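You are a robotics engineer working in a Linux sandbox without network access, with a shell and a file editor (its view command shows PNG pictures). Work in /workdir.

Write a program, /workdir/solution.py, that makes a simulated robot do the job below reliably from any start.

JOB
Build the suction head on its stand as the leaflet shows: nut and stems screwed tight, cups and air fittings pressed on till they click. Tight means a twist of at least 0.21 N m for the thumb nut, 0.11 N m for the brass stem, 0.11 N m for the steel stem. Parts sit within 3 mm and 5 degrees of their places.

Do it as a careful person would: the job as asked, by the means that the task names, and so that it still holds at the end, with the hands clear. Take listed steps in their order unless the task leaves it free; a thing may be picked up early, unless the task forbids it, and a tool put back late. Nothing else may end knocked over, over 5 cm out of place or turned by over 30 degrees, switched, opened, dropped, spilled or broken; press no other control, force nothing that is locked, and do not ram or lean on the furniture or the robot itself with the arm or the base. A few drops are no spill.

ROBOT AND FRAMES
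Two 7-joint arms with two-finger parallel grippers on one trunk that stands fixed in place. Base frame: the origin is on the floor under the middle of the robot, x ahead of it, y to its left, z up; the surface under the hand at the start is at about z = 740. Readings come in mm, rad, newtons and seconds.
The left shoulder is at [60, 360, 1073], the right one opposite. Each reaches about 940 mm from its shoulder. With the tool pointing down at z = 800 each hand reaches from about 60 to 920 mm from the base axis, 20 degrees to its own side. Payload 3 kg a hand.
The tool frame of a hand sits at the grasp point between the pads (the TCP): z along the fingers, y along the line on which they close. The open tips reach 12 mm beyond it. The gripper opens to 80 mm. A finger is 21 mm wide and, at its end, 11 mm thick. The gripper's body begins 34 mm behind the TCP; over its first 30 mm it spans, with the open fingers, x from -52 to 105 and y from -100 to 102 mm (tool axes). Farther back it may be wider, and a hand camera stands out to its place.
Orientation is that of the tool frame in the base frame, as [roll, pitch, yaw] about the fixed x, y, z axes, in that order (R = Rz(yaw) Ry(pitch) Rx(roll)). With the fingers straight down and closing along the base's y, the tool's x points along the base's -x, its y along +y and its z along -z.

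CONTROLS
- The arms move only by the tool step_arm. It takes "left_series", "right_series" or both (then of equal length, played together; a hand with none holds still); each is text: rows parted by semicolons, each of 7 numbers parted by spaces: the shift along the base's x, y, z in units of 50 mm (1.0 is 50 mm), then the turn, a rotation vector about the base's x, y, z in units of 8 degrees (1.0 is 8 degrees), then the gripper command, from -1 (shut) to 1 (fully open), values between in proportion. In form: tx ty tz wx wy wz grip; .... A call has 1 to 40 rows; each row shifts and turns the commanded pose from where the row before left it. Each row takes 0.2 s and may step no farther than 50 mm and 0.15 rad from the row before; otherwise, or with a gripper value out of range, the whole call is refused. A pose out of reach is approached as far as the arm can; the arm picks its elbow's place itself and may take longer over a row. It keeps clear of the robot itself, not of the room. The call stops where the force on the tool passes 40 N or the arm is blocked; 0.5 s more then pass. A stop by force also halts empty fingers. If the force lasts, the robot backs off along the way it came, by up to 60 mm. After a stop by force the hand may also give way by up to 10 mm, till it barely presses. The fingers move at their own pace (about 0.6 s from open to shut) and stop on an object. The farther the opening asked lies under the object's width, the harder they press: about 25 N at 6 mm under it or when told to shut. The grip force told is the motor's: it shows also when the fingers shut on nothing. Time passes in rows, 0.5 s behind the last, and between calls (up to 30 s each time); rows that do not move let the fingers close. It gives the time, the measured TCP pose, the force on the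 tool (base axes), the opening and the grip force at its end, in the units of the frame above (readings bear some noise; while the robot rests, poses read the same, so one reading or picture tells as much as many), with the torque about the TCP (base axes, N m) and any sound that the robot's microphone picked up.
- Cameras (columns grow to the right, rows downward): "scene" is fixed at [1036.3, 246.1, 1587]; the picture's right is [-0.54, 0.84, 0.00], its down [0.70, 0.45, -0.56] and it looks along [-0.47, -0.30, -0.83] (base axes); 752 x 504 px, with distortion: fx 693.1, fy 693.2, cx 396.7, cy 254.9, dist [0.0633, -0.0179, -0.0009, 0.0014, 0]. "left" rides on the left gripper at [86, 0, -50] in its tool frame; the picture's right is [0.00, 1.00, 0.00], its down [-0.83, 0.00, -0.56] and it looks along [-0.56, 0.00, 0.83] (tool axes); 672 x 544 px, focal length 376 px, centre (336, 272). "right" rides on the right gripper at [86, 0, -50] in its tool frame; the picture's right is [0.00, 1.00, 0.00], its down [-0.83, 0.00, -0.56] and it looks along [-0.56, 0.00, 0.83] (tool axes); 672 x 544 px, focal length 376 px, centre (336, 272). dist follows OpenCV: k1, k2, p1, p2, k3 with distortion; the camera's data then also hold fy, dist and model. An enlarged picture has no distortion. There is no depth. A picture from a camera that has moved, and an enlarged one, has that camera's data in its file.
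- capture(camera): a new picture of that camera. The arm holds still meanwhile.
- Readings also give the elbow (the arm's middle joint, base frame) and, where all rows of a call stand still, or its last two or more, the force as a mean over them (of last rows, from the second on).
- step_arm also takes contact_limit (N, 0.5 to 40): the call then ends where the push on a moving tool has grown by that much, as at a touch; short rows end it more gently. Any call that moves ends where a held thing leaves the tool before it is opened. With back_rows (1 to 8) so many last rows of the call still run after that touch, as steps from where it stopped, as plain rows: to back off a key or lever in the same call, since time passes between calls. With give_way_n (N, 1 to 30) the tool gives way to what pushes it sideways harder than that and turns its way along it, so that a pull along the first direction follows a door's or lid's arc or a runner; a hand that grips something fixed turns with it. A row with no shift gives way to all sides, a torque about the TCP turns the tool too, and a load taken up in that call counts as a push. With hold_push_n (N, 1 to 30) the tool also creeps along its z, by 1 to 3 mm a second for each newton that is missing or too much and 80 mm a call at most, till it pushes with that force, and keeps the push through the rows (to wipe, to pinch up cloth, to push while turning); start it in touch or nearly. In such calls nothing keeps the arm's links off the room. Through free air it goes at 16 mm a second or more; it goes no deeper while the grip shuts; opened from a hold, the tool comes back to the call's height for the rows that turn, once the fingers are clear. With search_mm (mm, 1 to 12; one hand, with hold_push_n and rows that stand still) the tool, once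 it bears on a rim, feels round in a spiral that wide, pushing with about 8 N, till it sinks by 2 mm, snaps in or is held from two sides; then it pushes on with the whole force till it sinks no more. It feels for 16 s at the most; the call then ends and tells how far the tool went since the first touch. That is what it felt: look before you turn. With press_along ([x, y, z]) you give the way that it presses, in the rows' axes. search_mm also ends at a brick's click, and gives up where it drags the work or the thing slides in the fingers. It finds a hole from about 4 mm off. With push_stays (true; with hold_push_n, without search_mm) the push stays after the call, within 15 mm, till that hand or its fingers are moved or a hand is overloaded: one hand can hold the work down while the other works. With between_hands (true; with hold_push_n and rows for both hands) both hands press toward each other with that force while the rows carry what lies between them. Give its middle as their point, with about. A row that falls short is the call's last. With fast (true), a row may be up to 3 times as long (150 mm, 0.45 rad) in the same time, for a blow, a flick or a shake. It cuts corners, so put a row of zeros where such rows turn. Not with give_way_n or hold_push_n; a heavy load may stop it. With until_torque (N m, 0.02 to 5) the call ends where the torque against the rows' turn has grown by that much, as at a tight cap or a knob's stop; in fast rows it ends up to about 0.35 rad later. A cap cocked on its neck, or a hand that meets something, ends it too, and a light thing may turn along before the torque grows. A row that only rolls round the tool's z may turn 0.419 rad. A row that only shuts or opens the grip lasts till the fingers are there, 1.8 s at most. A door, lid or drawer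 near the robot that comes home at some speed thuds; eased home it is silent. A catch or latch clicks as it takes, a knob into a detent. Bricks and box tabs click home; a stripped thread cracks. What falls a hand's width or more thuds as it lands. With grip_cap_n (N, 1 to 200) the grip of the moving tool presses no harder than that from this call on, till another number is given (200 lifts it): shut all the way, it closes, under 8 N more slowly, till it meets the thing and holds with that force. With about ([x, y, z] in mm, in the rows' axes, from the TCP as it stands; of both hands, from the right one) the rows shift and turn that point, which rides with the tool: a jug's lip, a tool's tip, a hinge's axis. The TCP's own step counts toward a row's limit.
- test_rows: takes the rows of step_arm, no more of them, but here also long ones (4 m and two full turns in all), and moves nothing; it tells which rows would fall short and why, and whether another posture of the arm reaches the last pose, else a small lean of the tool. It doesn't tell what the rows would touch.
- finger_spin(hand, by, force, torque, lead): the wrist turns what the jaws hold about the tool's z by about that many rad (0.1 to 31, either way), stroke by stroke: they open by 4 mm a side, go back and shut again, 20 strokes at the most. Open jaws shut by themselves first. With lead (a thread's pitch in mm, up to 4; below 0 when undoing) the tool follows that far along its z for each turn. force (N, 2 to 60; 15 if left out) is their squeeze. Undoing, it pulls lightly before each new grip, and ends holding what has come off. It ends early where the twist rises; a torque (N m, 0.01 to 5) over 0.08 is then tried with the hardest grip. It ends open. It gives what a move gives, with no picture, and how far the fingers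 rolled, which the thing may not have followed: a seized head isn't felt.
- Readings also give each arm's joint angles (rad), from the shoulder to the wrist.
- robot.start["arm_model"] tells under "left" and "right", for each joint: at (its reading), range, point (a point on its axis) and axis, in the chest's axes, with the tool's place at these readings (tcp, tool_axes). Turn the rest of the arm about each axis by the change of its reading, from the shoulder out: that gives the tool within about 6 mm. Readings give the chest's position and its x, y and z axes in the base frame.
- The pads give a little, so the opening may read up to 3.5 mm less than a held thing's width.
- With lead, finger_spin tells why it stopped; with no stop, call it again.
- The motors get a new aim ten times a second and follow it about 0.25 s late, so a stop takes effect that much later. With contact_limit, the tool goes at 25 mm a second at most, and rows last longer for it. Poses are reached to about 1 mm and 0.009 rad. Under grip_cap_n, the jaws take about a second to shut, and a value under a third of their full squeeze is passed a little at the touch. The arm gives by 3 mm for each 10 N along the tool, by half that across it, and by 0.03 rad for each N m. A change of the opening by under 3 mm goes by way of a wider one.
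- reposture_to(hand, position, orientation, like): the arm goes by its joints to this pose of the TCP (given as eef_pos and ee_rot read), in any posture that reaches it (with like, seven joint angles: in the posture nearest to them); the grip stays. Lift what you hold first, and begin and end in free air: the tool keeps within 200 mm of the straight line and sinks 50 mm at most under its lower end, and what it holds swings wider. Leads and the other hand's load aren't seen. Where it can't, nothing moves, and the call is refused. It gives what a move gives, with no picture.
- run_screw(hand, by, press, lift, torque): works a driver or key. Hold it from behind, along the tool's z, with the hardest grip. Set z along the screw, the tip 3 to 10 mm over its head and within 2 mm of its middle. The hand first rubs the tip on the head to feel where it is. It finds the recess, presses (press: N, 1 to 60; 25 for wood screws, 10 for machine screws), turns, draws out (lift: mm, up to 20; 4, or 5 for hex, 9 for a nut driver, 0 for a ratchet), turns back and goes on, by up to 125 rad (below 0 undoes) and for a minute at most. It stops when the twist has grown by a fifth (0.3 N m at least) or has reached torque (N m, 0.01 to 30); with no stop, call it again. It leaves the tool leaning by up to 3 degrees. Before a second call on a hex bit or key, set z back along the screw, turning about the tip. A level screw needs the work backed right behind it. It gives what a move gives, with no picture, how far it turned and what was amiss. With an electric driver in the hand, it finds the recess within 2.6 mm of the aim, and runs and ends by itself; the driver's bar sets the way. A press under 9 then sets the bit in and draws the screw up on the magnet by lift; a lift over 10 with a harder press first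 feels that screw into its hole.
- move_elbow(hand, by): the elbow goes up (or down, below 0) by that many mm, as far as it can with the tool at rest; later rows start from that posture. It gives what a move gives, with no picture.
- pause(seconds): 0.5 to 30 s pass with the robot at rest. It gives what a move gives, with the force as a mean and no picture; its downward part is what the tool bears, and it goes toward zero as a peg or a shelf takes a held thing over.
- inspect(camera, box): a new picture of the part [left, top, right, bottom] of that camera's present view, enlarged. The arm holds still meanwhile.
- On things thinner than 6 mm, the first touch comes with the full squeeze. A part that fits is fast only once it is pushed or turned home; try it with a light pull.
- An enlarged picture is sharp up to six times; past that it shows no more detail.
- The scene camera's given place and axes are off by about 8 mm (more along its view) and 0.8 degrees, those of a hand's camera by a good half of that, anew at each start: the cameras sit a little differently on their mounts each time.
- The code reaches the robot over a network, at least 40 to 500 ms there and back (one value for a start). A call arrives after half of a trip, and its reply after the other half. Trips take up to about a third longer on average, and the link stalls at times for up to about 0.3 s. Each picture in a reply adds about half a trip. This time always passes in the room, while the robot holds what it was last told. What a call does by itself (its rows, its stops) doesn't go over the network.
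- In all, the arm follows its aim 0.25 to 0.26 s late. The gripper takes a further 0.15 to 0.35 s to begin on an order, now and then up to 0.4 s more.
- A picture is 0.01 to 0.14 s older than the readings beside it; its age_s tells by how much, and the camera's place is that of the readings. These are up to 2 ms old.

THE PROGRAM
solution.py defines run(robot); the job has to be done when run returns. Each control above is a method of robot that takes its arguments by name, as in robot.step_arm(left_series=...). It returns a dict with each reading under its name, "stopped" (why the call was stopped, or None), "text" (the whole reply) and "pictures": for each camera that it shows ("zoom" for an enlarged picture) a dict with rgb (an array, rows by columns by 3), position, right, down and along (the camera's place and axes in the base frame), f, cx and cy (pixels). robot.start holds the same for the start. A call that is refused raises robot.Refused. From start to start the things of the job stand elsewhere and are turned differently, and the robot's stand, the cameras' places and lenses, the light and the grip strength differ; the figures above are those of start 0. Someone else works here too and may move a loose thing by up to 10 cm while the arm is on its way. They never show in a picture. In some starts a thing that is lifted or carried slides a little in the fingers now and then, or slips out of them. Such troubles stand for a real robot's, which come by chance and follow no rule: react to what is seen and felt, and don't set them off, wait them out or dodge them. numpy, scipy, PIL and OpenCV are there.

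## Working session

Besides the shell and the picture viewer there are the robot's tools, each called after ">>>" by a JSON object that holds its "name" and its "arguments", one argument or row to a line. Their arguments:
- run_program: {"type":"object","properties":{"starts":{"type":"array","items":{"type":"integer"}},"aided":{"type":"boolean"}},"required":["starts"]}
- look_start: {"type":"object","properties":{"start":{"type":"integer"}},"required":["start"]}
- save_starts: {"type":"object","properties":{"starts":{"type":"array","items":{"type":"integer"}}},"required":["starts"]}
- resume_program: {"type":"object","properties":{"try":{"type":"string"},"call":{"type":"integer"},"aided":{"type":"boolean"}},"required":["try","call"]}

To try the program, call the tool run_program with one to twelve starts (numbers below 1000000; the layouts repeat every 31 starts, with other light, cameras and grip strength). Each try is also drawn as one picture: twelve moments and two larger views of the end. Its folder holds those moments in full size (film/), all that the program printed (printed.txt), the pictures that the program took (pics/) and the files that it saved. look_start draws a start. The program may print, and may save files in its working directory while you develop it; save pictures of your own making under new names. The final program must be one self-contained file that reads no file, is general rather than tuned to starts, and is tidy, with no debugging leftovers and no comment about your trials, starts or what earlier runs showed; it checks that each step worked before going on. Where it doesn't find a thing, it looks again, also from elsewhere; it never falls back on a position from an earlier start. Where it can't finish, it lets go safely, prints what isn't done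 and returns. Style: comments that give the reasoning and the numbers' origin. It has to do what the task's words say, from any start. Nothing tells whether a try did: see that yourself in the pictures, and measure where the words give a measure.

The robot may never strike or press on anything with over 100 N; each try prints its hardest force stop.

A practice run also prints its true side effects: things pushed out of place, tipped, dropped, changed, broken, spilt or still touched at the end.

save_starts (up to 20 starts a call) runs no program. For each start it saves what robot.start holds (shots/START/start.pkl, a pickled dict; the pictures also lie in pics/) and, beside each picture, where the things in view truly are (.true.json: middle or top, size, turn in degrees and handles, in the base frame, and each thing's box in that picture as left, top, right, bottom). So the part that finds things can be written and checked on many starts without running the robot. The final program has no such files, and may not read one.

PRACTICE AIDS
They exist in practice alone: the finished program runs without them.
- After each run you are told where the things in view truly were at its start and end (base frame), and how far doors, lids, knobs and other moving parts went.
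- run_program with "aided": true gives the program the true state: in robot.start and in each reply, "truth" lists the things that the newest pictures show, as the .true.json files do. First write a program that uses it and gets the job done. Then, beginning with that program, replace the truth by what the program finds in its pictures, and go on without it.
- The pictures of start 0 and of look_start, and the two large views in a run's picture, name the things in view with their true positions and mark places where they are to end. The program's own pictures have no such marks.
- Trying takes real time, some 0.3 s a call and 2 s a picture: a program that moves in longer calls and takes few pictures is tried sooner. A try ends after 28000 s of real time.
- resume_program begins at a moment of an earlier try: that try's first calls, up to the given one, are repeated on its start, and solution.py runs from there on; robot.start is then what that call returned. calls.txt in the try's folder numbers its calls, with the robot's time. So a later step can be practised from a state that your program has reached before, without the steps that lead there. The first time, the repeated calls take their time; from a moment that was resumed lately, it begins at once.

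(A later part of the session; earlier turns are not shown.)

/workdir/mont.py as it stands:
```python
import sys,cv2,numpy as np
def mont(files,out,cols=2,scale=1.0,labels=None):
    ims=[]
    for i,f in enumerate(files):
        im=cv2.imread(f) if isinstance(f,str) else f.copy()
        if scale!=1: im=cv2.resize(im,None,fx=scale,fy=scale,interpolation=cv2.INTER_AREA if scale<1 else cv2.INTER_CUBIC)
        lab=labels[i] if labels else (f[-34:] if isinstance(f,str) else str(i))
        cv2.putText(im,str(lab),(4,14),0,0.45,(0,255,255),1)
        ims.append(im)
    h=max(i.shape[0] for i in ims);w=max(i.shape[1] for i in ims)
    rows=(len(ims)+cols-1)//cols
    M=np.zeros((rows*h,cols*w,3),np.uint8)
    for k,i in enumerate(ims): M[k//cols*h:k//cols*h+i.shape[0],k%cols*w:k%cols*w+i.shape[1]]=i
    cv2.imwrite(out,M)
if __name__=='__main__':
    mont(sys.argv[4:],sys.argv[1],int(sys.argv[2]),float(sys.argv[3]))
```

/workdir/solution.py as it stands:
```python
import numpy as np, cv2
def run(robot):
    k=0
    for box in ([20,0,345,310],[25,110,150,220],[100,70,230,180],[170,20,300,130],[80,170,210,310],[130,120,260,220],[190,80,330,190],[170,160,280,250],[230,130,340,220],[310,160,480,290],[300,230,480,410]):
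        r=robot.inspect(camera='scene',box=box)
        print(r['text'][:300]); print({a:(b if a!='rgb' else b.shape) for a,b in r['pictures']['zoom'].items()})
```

View /workdir/v/a.png

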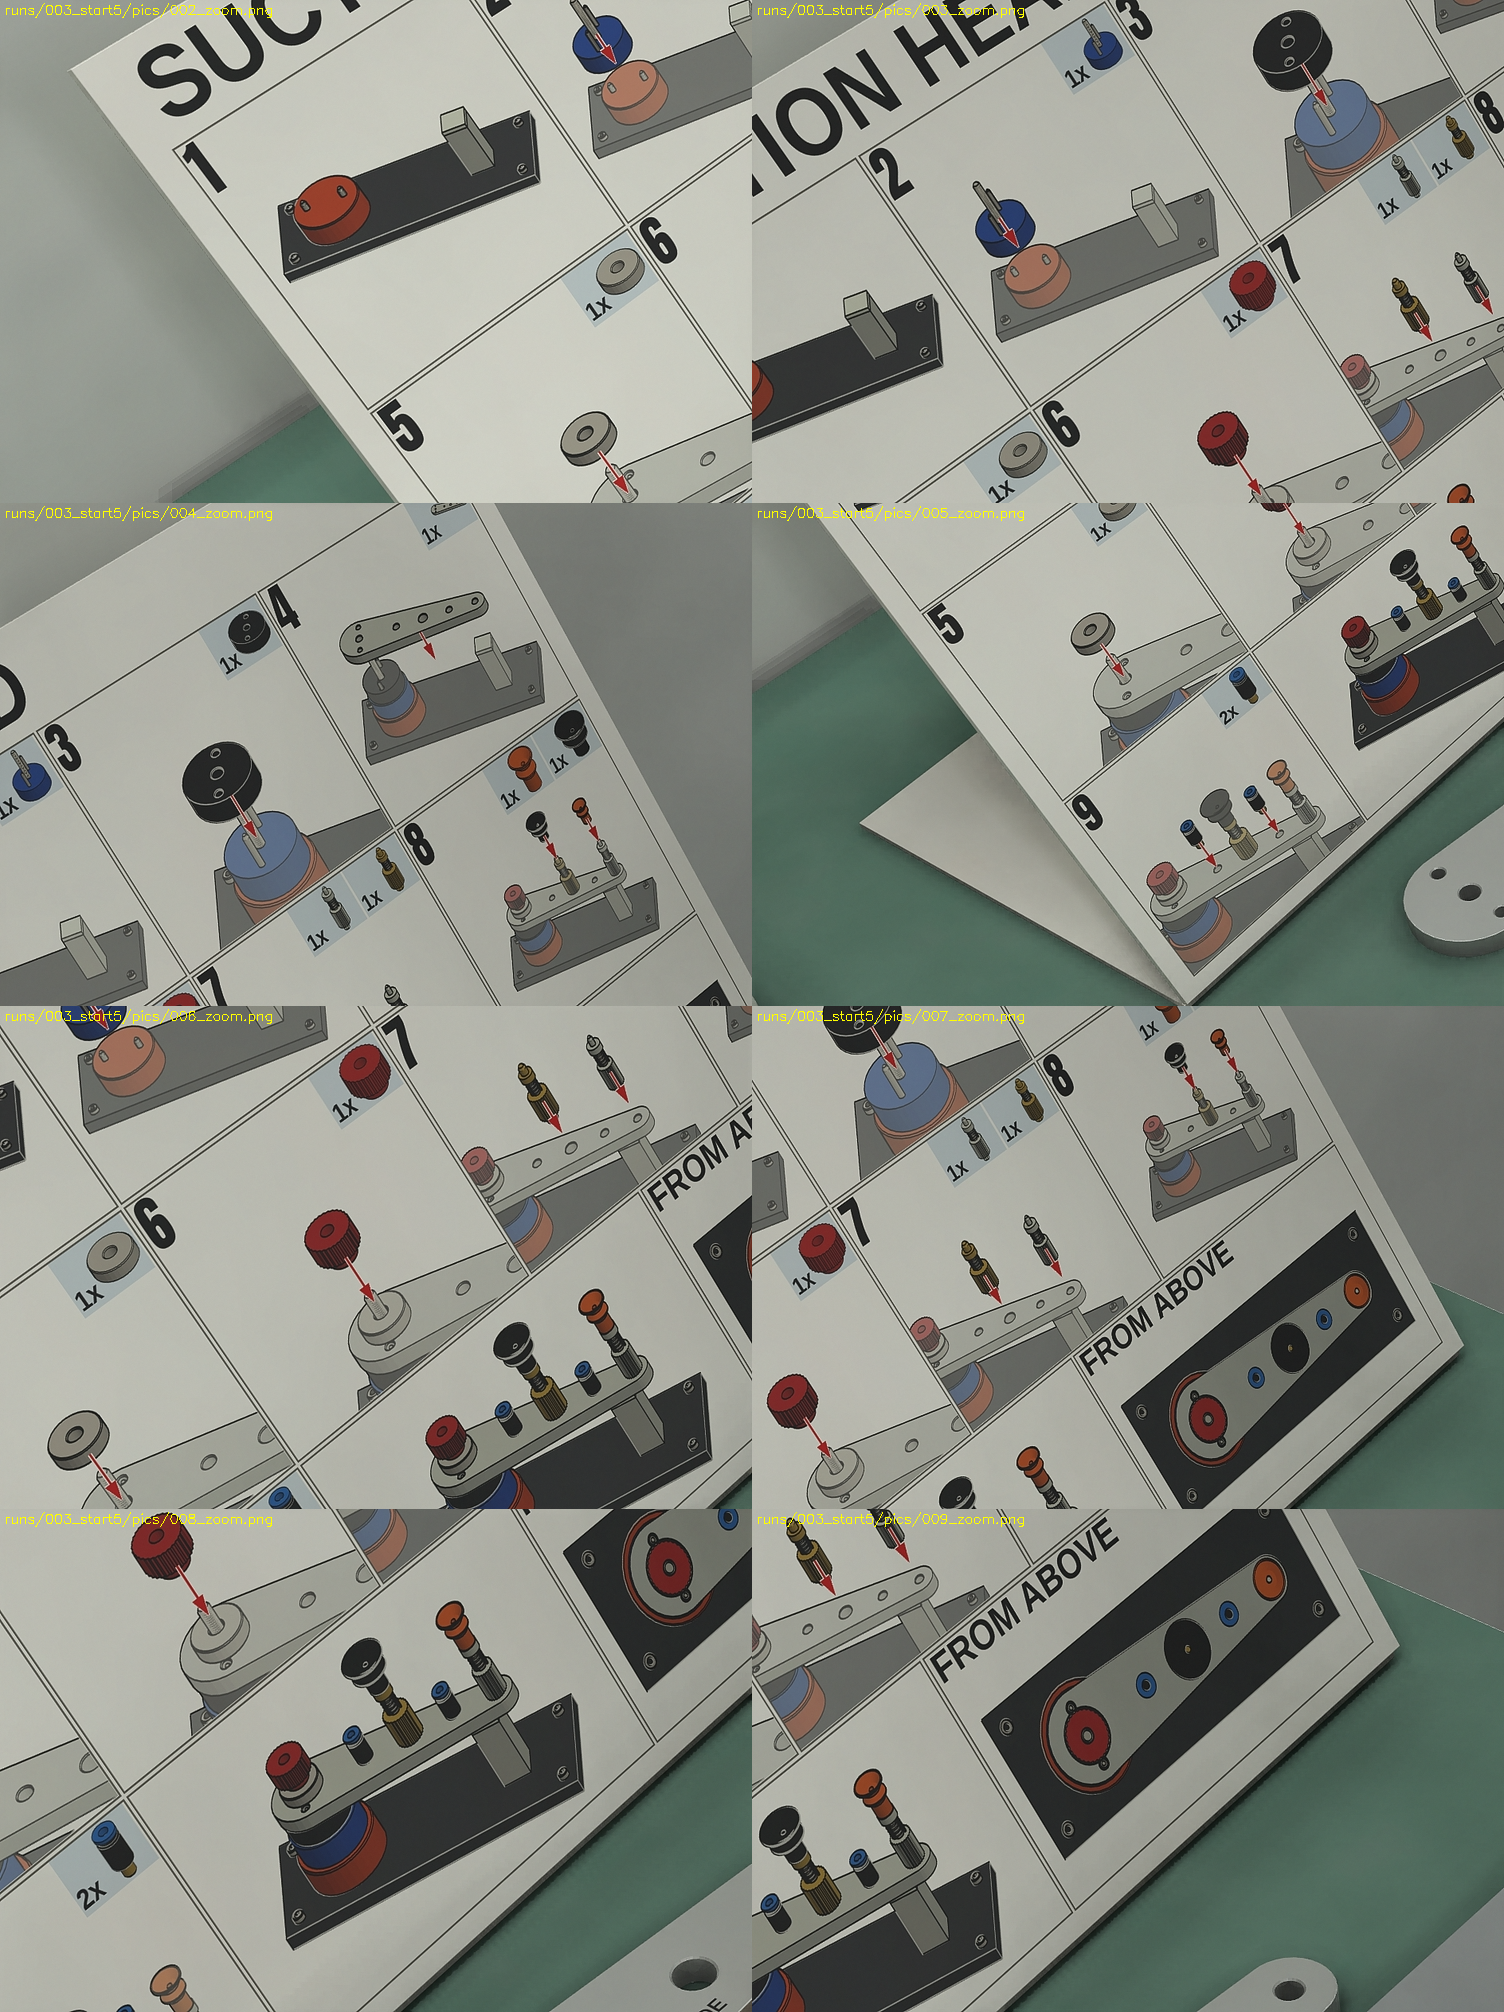

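```bash
cd /workdir; python3 - <<'E'
import json,pickle,cv2,numpy as np,collections
from mont import mont
sz=collections.defaultdict(set)
ims=[]
for s in range(31):
    T=[]
    for c in ('scene','left','right'):
        T+=json.load(open(f'shots/{s}/pics/000_{c}.true.json'))['things']
    for x in T: sz[x['name']].add(tuple(x['size'])+tuple(sorted(set(x)-{'name','centre','size','yaw','tilt','foot_top_z','box'})))
    L=[x for x in T if x['name']=='leaflet'][0]
    st=pickle.load(open(f'shots/{s}/start.pkl','rb'));p=st['pictures']['scene']
    a=np.radians(L['yaw']);ex=np.array([np.cos(a),np.sin(a),0]);ey=np.array([-np.sin(a),np.cos(a),0])
    c=np.array(L['centre'])
    U,V=np.meshgrid(np.linspace(-215,215,370),np.linspace(0.25,1.05,220))
    top=c+ey*96+[0,0,132];bot=c-ey*96-[0,0,132]
    P=top+(bot-top)*V[...,None]+ex*U[...,None]
    d=P-p['position'];z=d@p['along'];x=d@p['right']/z;y=d@p['down']/z
    r2=x*x+y*y;k=1+p['dist'][0]*r2+p['dist'][1]*r2*r2
    ims.append(cv2.remap(p['rgb'][...,::-1].copy(),(x*k*p['f']+p['cx']).astype('f4'),(y*k*p['f']+p['cy']).astype('f4'),cv2.INTER_CUBIC))
for k,v in sz.items(): print(k,v)
mont(ims,'v/a.png',4)
E
```

```text
tool flange {(56.0, 56.0, 64.0)}
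spacer {(52.0, 52.0, 14.0)}
tool arm {(207.0, 54.0, 10.0)}
thick washer {(32.0, 32.0, 8.0)}
brass stem {(22.0, 22.0, 60.0)}
suction cup {(24.0, 24.0, 26.0), (34.0, 34.0, 26.0)}
steel stem {(18.0, 18.0, 60.0)}
air fitting {(14.0, 14.0, 29.0)}
thumb nut {(30.0, 30.0, 19.0)}
leaflet {(420.0, 193.0, 265.0)}
seal carton {(80.0, 45.0, 30.0)}
```

View /workdir/v/a.png

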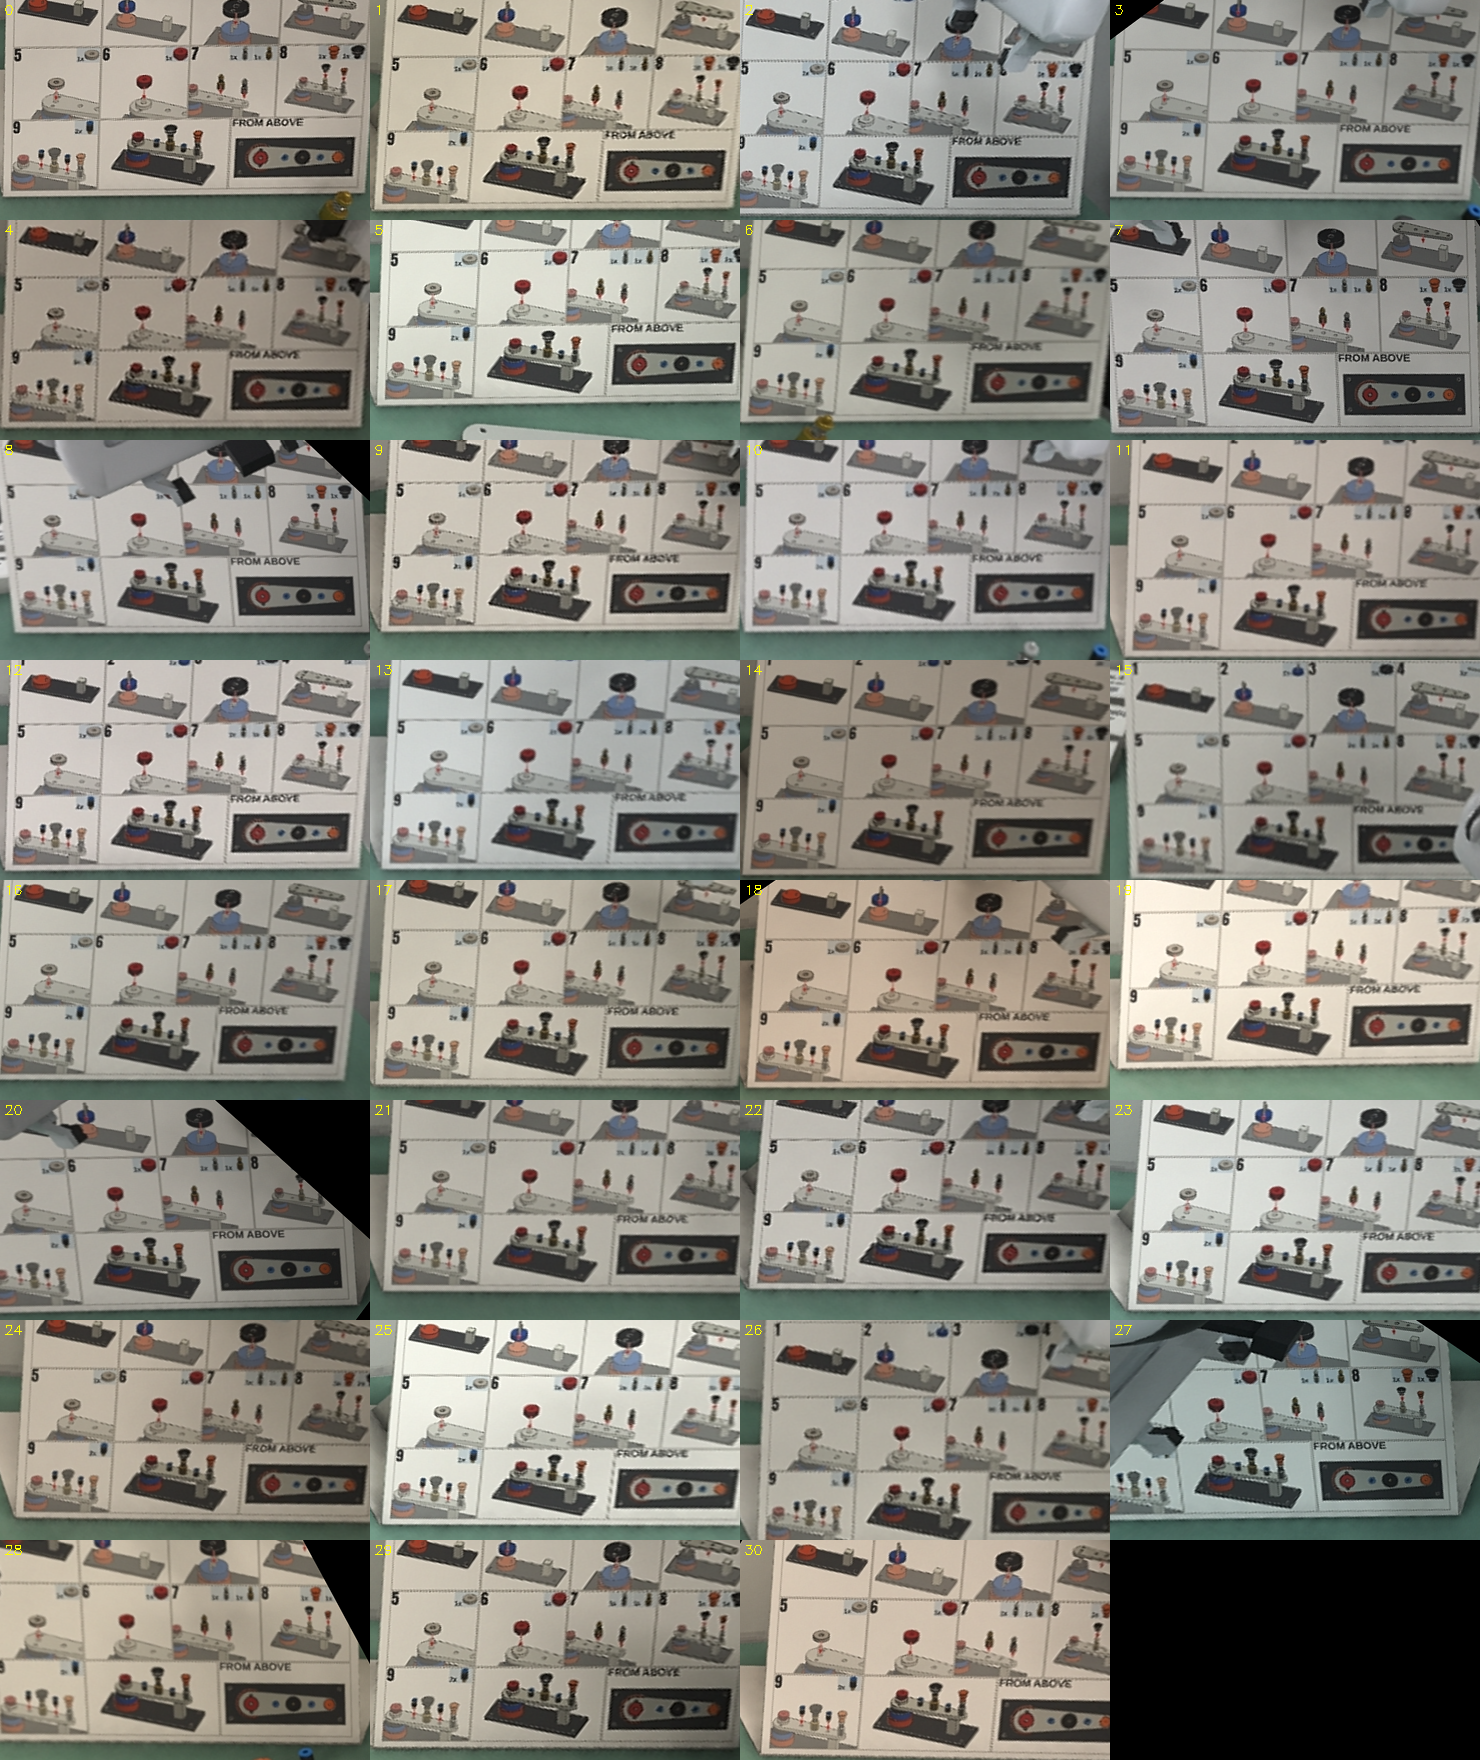

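```bash
cd /workdir; python3 - <<'E'
import json,pickle,cv2,numpy as np,collections
from mont import mont
ims=[]
for s in range(31):
    st=pickle.load(open(f'shots/{s}/start.pkl','rb'));p=st['pictures']['scene']
    Y,X=np.meshgrid(np.linspace(420,-420,490),np.linspace(980,240,432))
    P=np.dstack([X,Y,X*0+745])
    d=P-p['position'];z=d@p['along'];x=d@p['right']/z;y=d@p['down']/z
    r2=x*x+y*y;k=1+p['dist'][0]*r2+p['dist'][1]*r2*r2
    ims.append(cv2.remap(p['rgb'][...,::-1].copy(),(x*k*p['f']+p['cx']).astype('f4'),(y*k*p['f']+p['cy']).astype('f4'),cv2.INTER_CUBIC))
mont(ims[6:18],'v/a.png',4,labels=list(range(6,18)))
mont(ims[18:],'v/b.png',4,labels=list(range(18,31)))
E
```

```text
(no output)
```

View /workdir/v/a.png

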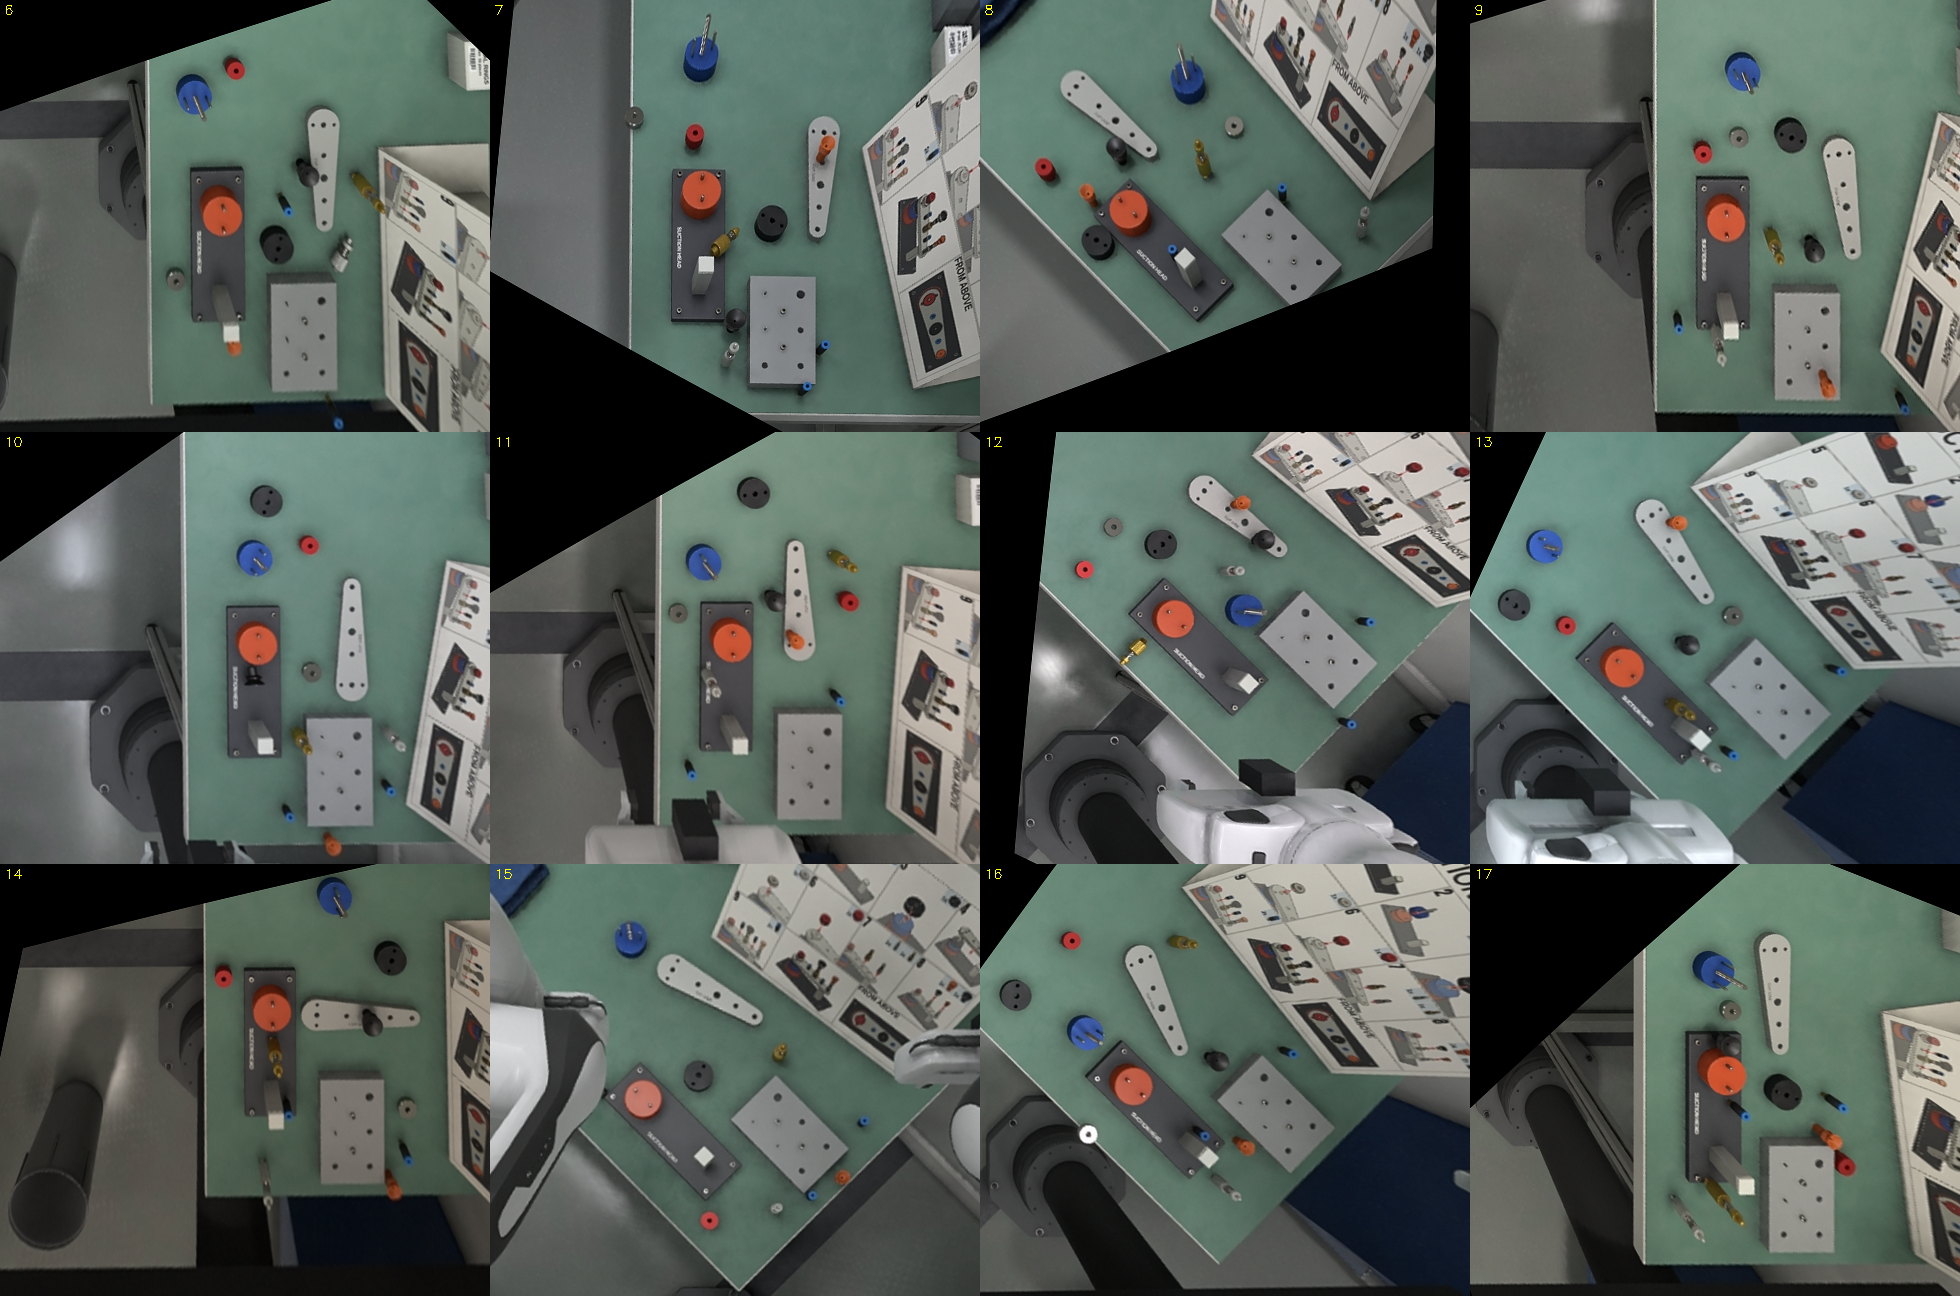

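View /workdir/v/b.png

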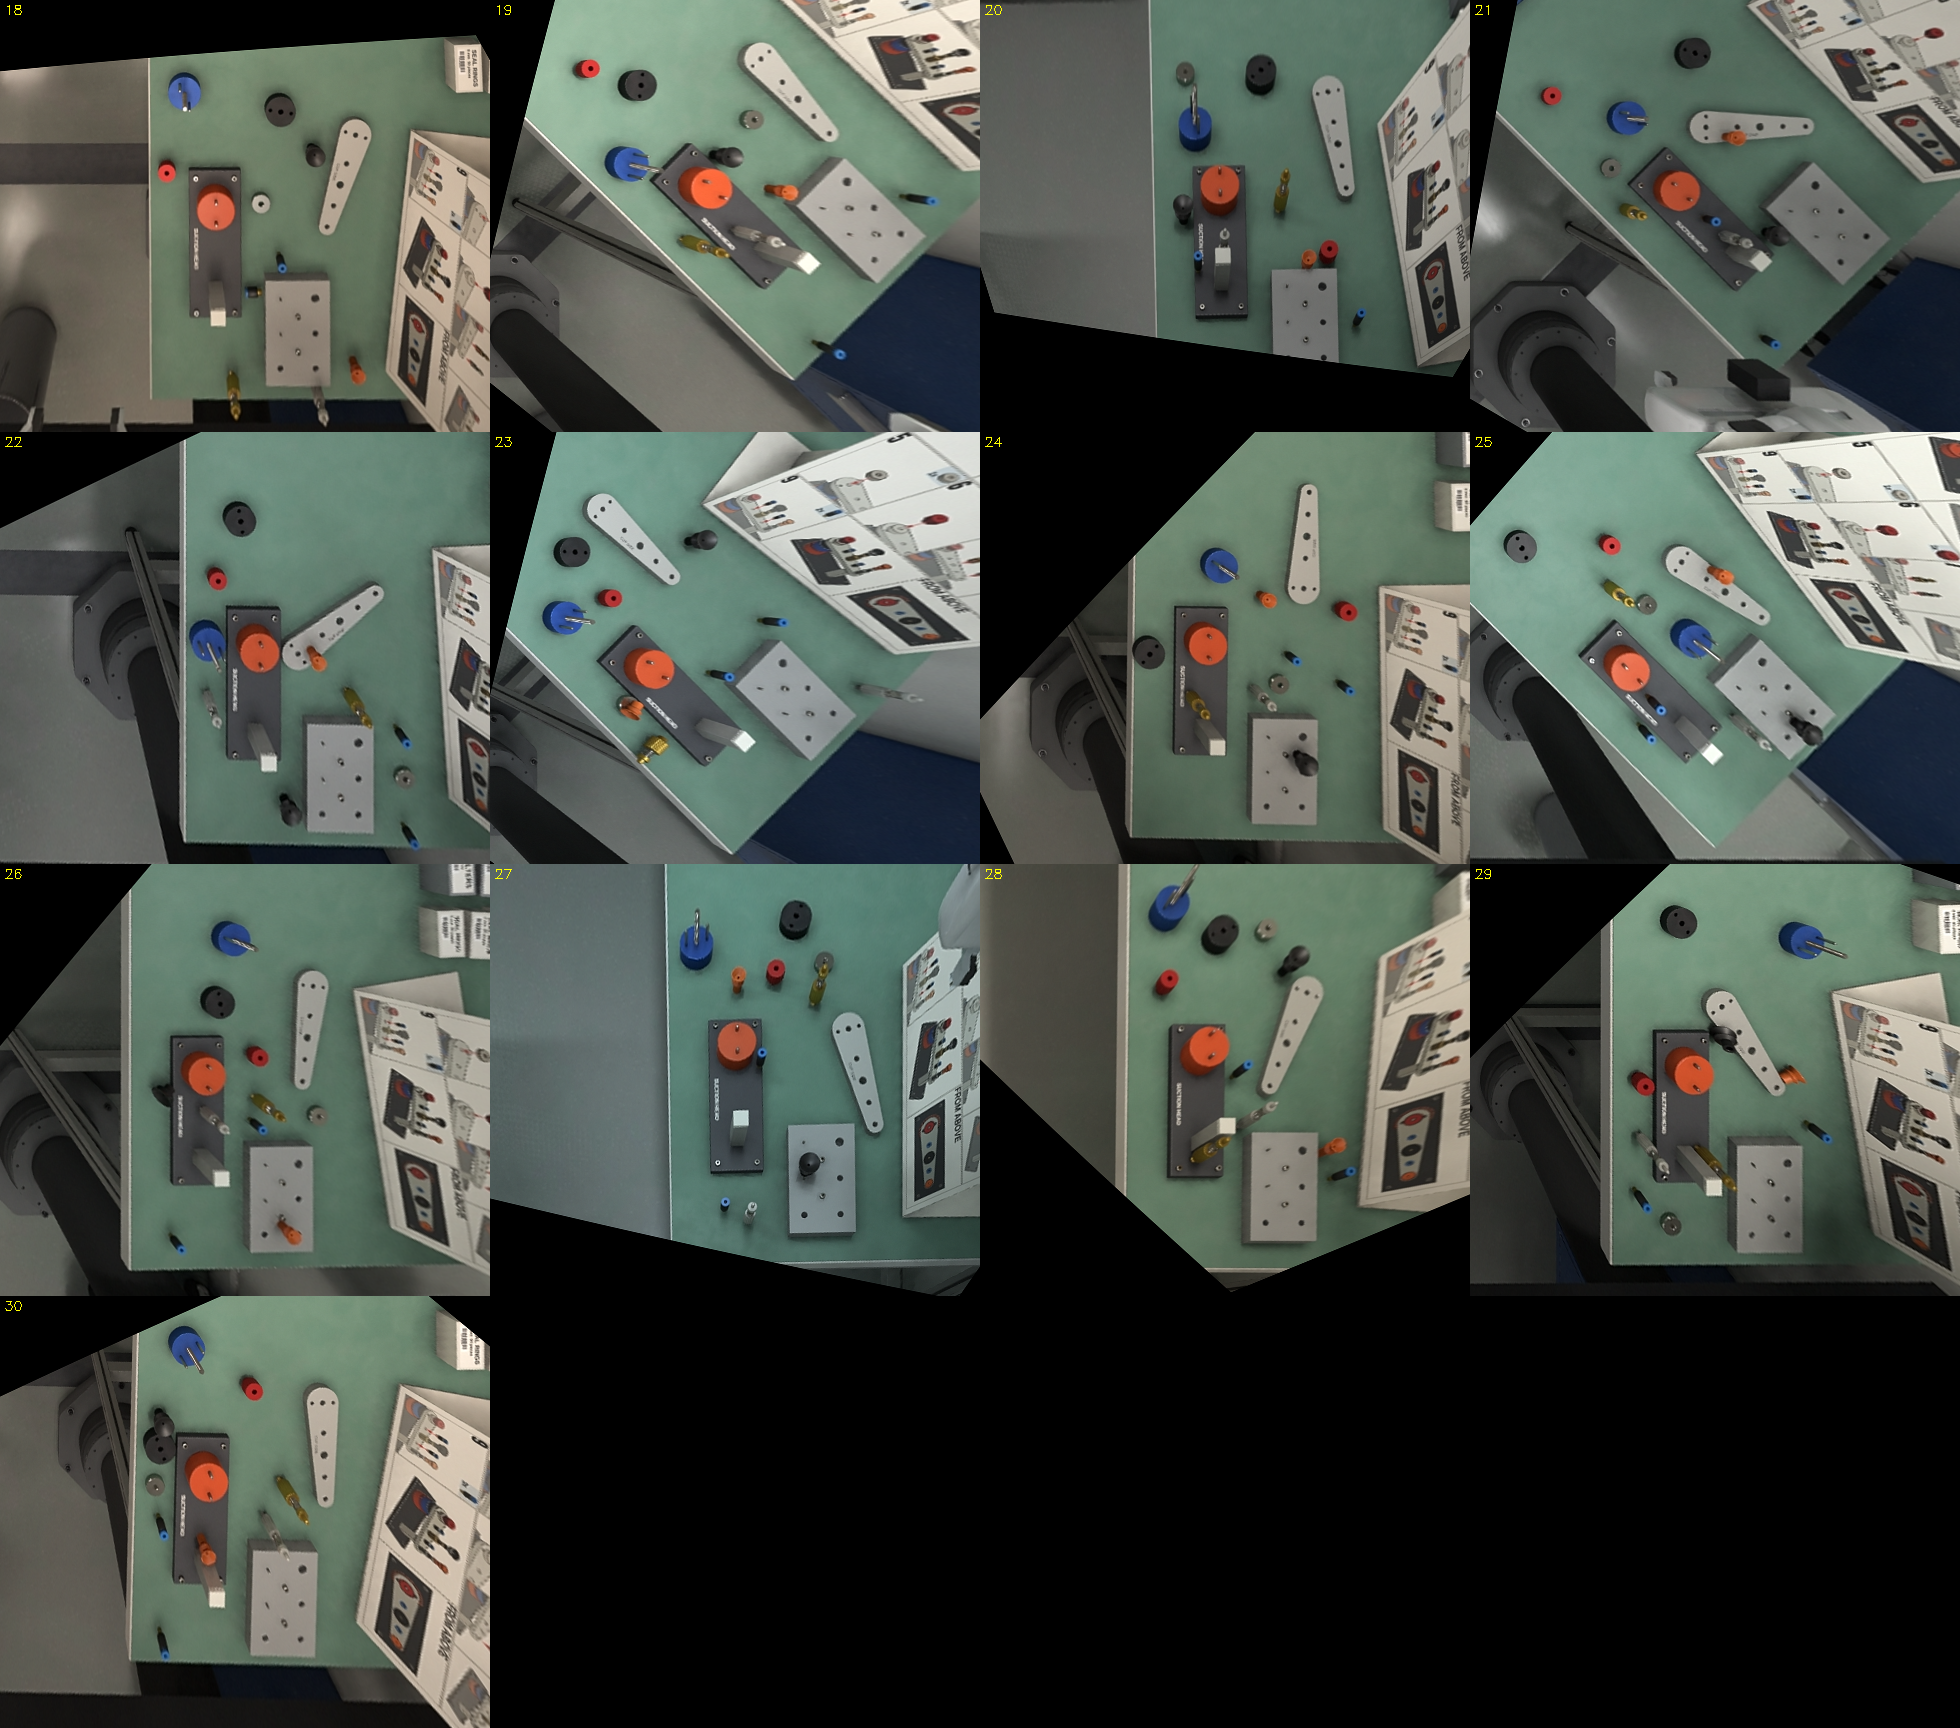

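```bash
mkdir -p /workdir/dev; cd /workdir; cat > dev/base.py <<'E'
import numpy as np, cv2, json, pickle
from scipy.spatial.transform import Rotation as Rot
np.set_printoptions(precision=2,suppress=True,linewidth=200)
def down(yaw=0.,tilt=0.):
    return (Rot.from_euler('z',yaw)*Rot.from_euler('y',-tilt)).as_matrix()@np.diag([-1.,1,-1])
class H:
    def __init__(s,robot,side):
        s.r=robot;s.side=side;s.upd(robot.start);s.g=1.
    def upd(s,r):
        s.last=r
        if s.side+'_eef_pos' in r:
            s.p=np.array(r[s.side+'_eef_pos'],float);s.R=Rot.from_euler('xyz',r[s.side+'_ee_rot']).as_matrix()
            s.f=np.array(r[s.side+'_contact_force']);s.w=r[s.side+'_gripper_width']
    def rows(s,dp,dw,g,step=40,ang=.14,tail=0):
        n=max(1,int(np.ceil(max(np.linalg.norm(dp)/step,np.linalg.norm(dw)/ang))))
        row=list(np.array(dp)/n/50)+list(np.degrees(dw)/n/8)+[g]
        return [row]*n+[[0]*6+[g]]*tail
    def send(s,rows,**k):
        for i in range(0,len(rows),40):
            r=s.r.step_arm(**{s.side+'_series':';'.join(' '.join('%.5f'%v for v in q) for q in rows[i:i+40])},**k);s.upd(r)
            if r['stopped']: print('STOP',r['stopped']);break
        return r
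    def go(s,p=None,R=None,g=None,step=40,tail=1,**k):
        p=s.p if p is None else np.array(p,float);R=s.R if R is None else R
        if g is not None:s.g=g
        r=s.send(s.rows(p-s.p,Rot.from_matrix(R@s.R.T).as_rotvec(),s.g,step,tail=tail),**k)
        s.err=(s.p-p,Rot.from_matrix(s.R@R.T).as_rotvec())
        return r
    def zoom(s,P,size):
        c=s.p+s.R@[86,0,-50];d=s.R.T@(np.array(P)-c)
        z=d@[-.5628,0,.8266];u=336+376*d[1]/z;v=272+376*(d@[-.8266,0,-.5628])/z;h=376*size/z/2
        return s.r.inspect(camera=s.side,box=[int(max(0,u-h*1.235)),int(max(0,v-h)),int(min(672,u+h*1.235)),int(min(544,v+h))])
def truth(r,name):
    return [t for t in (r['truth']['things'] if isinstance(r['truth'],dict) else r['truth']) if t['name']==name]
E
cat > dev/e1.py <<'E'
def run(robot):
    L=H(robot,'left');Rr=H(robot,'right')
    print(type(robot.start['truth']), str(robot.start['truth'])[:300])
    r=L.go([560,100,960],down(0));print(r['text']);print(r.keys(),r['pictures'].keys());print(L.err)
    for i in range(3):
        r=L.send([[0]*6+[1]]);print(L.p)
    r=L.send([[.01,0,0,0,0,0,1]]);print(L.p)
    r=L.send([[.01,0,0,0,0,0,1]]);print(L.p)
    r=L.go([560,100,960],down(0));print(L.err)
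    r=robot.test_rows(left_series='7 0 -3 0 0 0 1');print(r['text'])
    r=robot.pause(seconds=.5);print(r['text'])
    r=robot.capture(camera='left');print(r['text'],r.keys())
E
cat dev/base.py dev/e1.py > solution.py
```

```text
(no output)
```

>>> {"name": "run_program", "arguments": {
  "starts": [3],
  "aided": true
}}

```text
start 3: the program ran to its end; ended at 8 s after 10 calls; force stops 0; side effects: none; picture: runs/004_start3/film.png
truly, at the start (base frame, mm): tool flange middle [708.0, -50.0, 772.0], turned 19.0 degrees; spacer middle [722.0, 125.0, 747.0], turned 153.0 degrees; tool arm middle [766.0, -134.0, 745.0], turned 179.0 degrees; thick washer middle [779.0, 41.0, 744.0], turned 3.0 degrees; brass stem middle [345.0, -106.0, 770.0], turned -17.0 degrees; suction cup middle [464.0, -172.0, 753.0], turned 169.0 degrees; steel stem middle [445.0, 110.0, 770.0], turned 107.0 degrees; suction cup middle [615.0, -138.0, 753.0], turned -72.0 degrees; air fitting middle [617.0, -26.0, 754.0], turned 94.0 degrees; air fitting middle [379.0, -191.0, 754.0], turned -18.0 degrees; thumb nut middle [854.0, -40.0, 749.0], turned -154.0 degrees; leaflet middle [566.0, -320.0, 873.0], turned 178.0 degrees
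truly, at the end (base frame, mm): tool flange middle [708.0, -50.0, 772.0], turned 19.0 degrees; spacer middle [722.0, 125.0, 747.0], turned 153.0 degrees; tool arm middle [766.0, -134.0, 745.0], turned 179.0 degrees; thick washer middle [779.0, 41.0, 744.0], turned 3.0 degrees; brass stem middle [345.0, -106.0, 770.0], turned -17.0 degrees; suction cup middle [464.0, -172.0, 753.0], turned 169.0 degrees; steel stem middle [445.0, 110.0, 770.0], turned 107.0 degrees; suction cup middle [615.0, -138.0, 753.0], turned -72.0 degrees; air fitting middle [617.0, -26.0, 754.0], turned 94.0 degrees; air fitting middle [379.0, -191.0, 754.0], turned -18.0 degrees; thumb nut middle [854.0, -40.0, 749.0], turned -154.0 degrees; leaflet middle [566.0, -320.0, 873.0], turned 178.0 degrees
3.0, 'tilt': 0, 'foot_top_z': [740.0, 754.0]}, {'name': 'tool arm', 'c
time_s: 1.4
left_eef_pos: [560.8, 101.1, 961.0]
left_ee_rot: [3.14, -0.002, 3.14]
left_contact_force: [1.0, 0.4, 0.0]
left_moment: [-0.01, 0.01, 0.01]
left_gripper_width: 80.2
left_finger_force: 0.1
left_joint angles: [0.346, 0.183, 0.134, 2.136, -0.033, 0.826, 0.499]
left_elbow: [185.8, 302.3, 1366.8]
right_eef_pos: [562.4, -307.9, 1041.0]
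right_ee_rot: [-3.141, 0.0, -3.141]
right_contact_force: [0.5, -0.9, 0.5]
right_moment: [-0.02, -0.01, 0.02]
right_gripper_width: 79.9
right_finger_force: 0.2
right_joint angles: [0.049, -0.093, 0.054, 2.26, 0.005, 0.976, 0.099]
right_elbow: [110.5, -352.3, 1394.6]
left joints allow a turn about the tool's z of: [4.189, -1.571]
chest position: [0.1, 0.1, 1072.9]
chest axes: [[1.0, -0.0001, 0.0], [0.0001, 1.0, 0.0], [0.0, 0.0, 1.0]]
dict_keys(['stopped', 'text', 'time_s', 'left_eef_pos', 'left_ee_rot', 'left_contact_force', 'left_moment', 'left_gripper_width', 'left_finger_force', 'left_joint angles', 'left_elbow', 'right_eef_pos', 'right_ee_rot', 'right_contact_force', 'right_moment', 'right_gripper_width', 'right_finger_force', 'right_joint angles', 'right_elbow', "left joints allow a turn about the tool's z of", 'chest position', 'chest axes', 'truth', 'pictures']) dict_keys([])
(array([0.8, 1.1, 1. ]), array([ 0.,  0., -0.]))
[560.8 101.1 960.9]
[560.8 101.1 960.9]
[560.8 101.1 960.9]
[561.1 100.3 960.7]
[562.2 100.6 960.8]
(array([-0.3, -0.2, -0.2]), array([-0., -0.,  0.]))
left hand would fall short: row 1 (row 1: the arm is stretched; short by 92.0 mm and 0.0 rad; no clear posture reaches the last pose from here)
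time_s: 7.5
left_eef_pos: [559.7, 99.9, 959.6]
left_ee_rot: [3.142, 0.0, -3.141]
left_contact_force: [0.3, 0.9, -0.2]
left_mean force: [-0.02, 0.04, -0.09]
left_moment: [0.0, 0.03, 0.01]
left_gripper_width: 80.2
left_finger_force: 0.1
left_joint angles: [0.347, 0.185, 0.136, 2.14, -0.033, 0.819, 0.503]
left_elbow: [183.7, 302.2, 1368.2]
right_eef_pos: [562.4, -307.6, 1041.0]
right_ee_rot: [-3.141, 0.0, -3.141]
right_contact_force: [0.3, 0.0, -0.5]
right_mean force: [-0.19, -0.04, 0.21]
right_moment: [0.0, 0.01, 0.02]
right_gripper_width: 79.9
right_finger_force: 0.0
right_joint angles: [0.049, -0.093, 0.054, 2.258, 0.005, 0.976, 0.099]
right_elbow: [110.5, -352.3, 1394.6]
chest position: [0.1, 0.1, 1072.9]
chest axes: [[1.0, 0.0, 0.0], [0.0, 1.0, 0.0], [0.0, 0.0, 1.0]]
taken dict_keys(['stopped', 'text', 'taken', 'truth', 'pictures'])
```

```bash
cd /workdir; cat > dev/e1.py <<'E'
def look(h,P,d,size,yaw=0,tilt=0):
    R=down(yaw,tilt);P=np.array(P,float)
    p=P-R@(np.array([-.5628,0,.8266])*d+[86,0,-50])
    h.go(p,R);print(h.err)
    return h.zoom(P,size)
def run(robot):
    L=H(robot,'left');Rr=H(robot,'right')
    Rr.go([400,-420,1150],down(0))
    L.go([500,100,980],down(0))
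    for P,size in (([708,-50,770],80),([722,125,747],60),([779,41,744],50),([854,-40,749],50),([617,-26,754],45),([615,-138,753],45),([464,-172,753],45),([445,110,770],75),([650,50,770],90)):
        look(L,P,290,size,0,0.3)
    L.go([500,100,980],down(0))
    look(L,[766,-134,745],330,200,-.3,-0.1)
    look(L,[560,50,760],330,280,0,-0.5)
    look(L,[480,-80,760],330,200,0,-0.5)
E
cat dev/base.py dev/e1.py > solution.py
```

```text
(no output)
```

>>> {"name": "run_program", "arguments": {
  "starts": [3]
}}

```text
start 3: the program ran to its end; ended at 28 s after 27 calls; force stops 0; side effects: none; picture: runs/005_start3/film.png
truly, at the start (base frame, mm): tool flange middle [708.0, -50.0, 772.0], turned 19.0 degrees; spacer middle [722.0, 125.0, 747.0], turned 153.0 degrees; tool arm middle [766.0, -134.0, 745.0], turned 179.0 degrees; thick washer middle [779.0, 41.0, 744.0], turned 3.0 degrees; brass stem middle [345.0, -106.0, 770.0], turned -17.0 degrees; suction cup middle [464.0, -172.0, 753.0], turned 169.0 degrees; steel stem middle [445.0, 110.0, 770.0], turned 107.0 degrees; suction cup middle [615.0, -138.0, 753.0], turned -72.0 degrees; air fitting middle [617.0, -26.0, 754.0], turned 94.0 degrees; air fitting middle [379.0, -191.0, 754.0], turned -18.0 degrees; thumb nut middle [854.0, -40.0, 749.0], turned -154.0 degrees; leaflet middle [566.0, -320.0, 873.0], turned 178.0 degrees
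truly, at the end (base frame, mm): tool flange middle [708.0, -50.0, 772.0], turned 19.0 degrees; spacer middle [722.0, 125.0, 747.0], turned 153.0 degrees; tool arm middle [766.0, -134.0, 745.0], turned 179.0 degrees; thick washer middle [779.0, 41.0, 744.0], turned 3.0 degrees; brass stem middle [345.0, -106.0, 770.0], turned -17.0 degrees; suction cup middle [464.0, -172.0, 753.0], turned 169.0 degrees; steel stem middle [445.0, 110.0, 770.0], turned 107.0 degrees; suction cup middle [615.0, -138.0, 753.0], turned -72.0 degrees; air fitting middle [617.0, -26.0, 754.0], turned 94.0 degrees; air fitting middle [379.0, -191.0, 754.0], turned -18.0 degrees; thumb nut middle [854.0, -40.0, 749.0], turned -154.0 degrees; leaflet middle [566.0, -320.0, 873.0], turned 178.0 degrees
(array([0.83, 1.2 , 0.08]), array([ 0.01, -0.  ,  0.  ]))
(array([-1.07,  0.  ,  0.58]), array([-0.,  0., -0.]))
(array([ 2.13, -1.1 , -2.62]), array([-0., -0., -0.]))
(array([0.33, 0.  , 2.48]), array([0.01, 0.  , 0.  ]))
(array([-3.57,  0.  , -0.62]), array([-0.01, -0.  , -0.  ]))
(array([ 1.23,  0.  , -0.22]), array([ 0., -0.,  0.]))
(array([ 0.33, -0.4 ,  1.48]), array([0., 0., 0.]))
(array([ 2.23,  1.  , -2.12]), array([-0.,  0.,  0.]))
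(array([-2.27,  0.1 ,  1.98]), array([-0.  , -0.  , -0.01]))
(array([-7.25,  9.05, -0.72]), array([ 0.  , -0.01,  0.01]))
(array([ 0.11, -0.1 ,  0.88]), array([-0.  ,  0.01, -0.  ]))
(array([-1.19, -1.1 ,  0.08]), array([0., 0., 0.]))
```

```bash
cd /workdir; python3 mont.py v/a.png 3 0.85 $(ls runs/005_start3/pics/*zoom.png)
```

```text
(no output)
```

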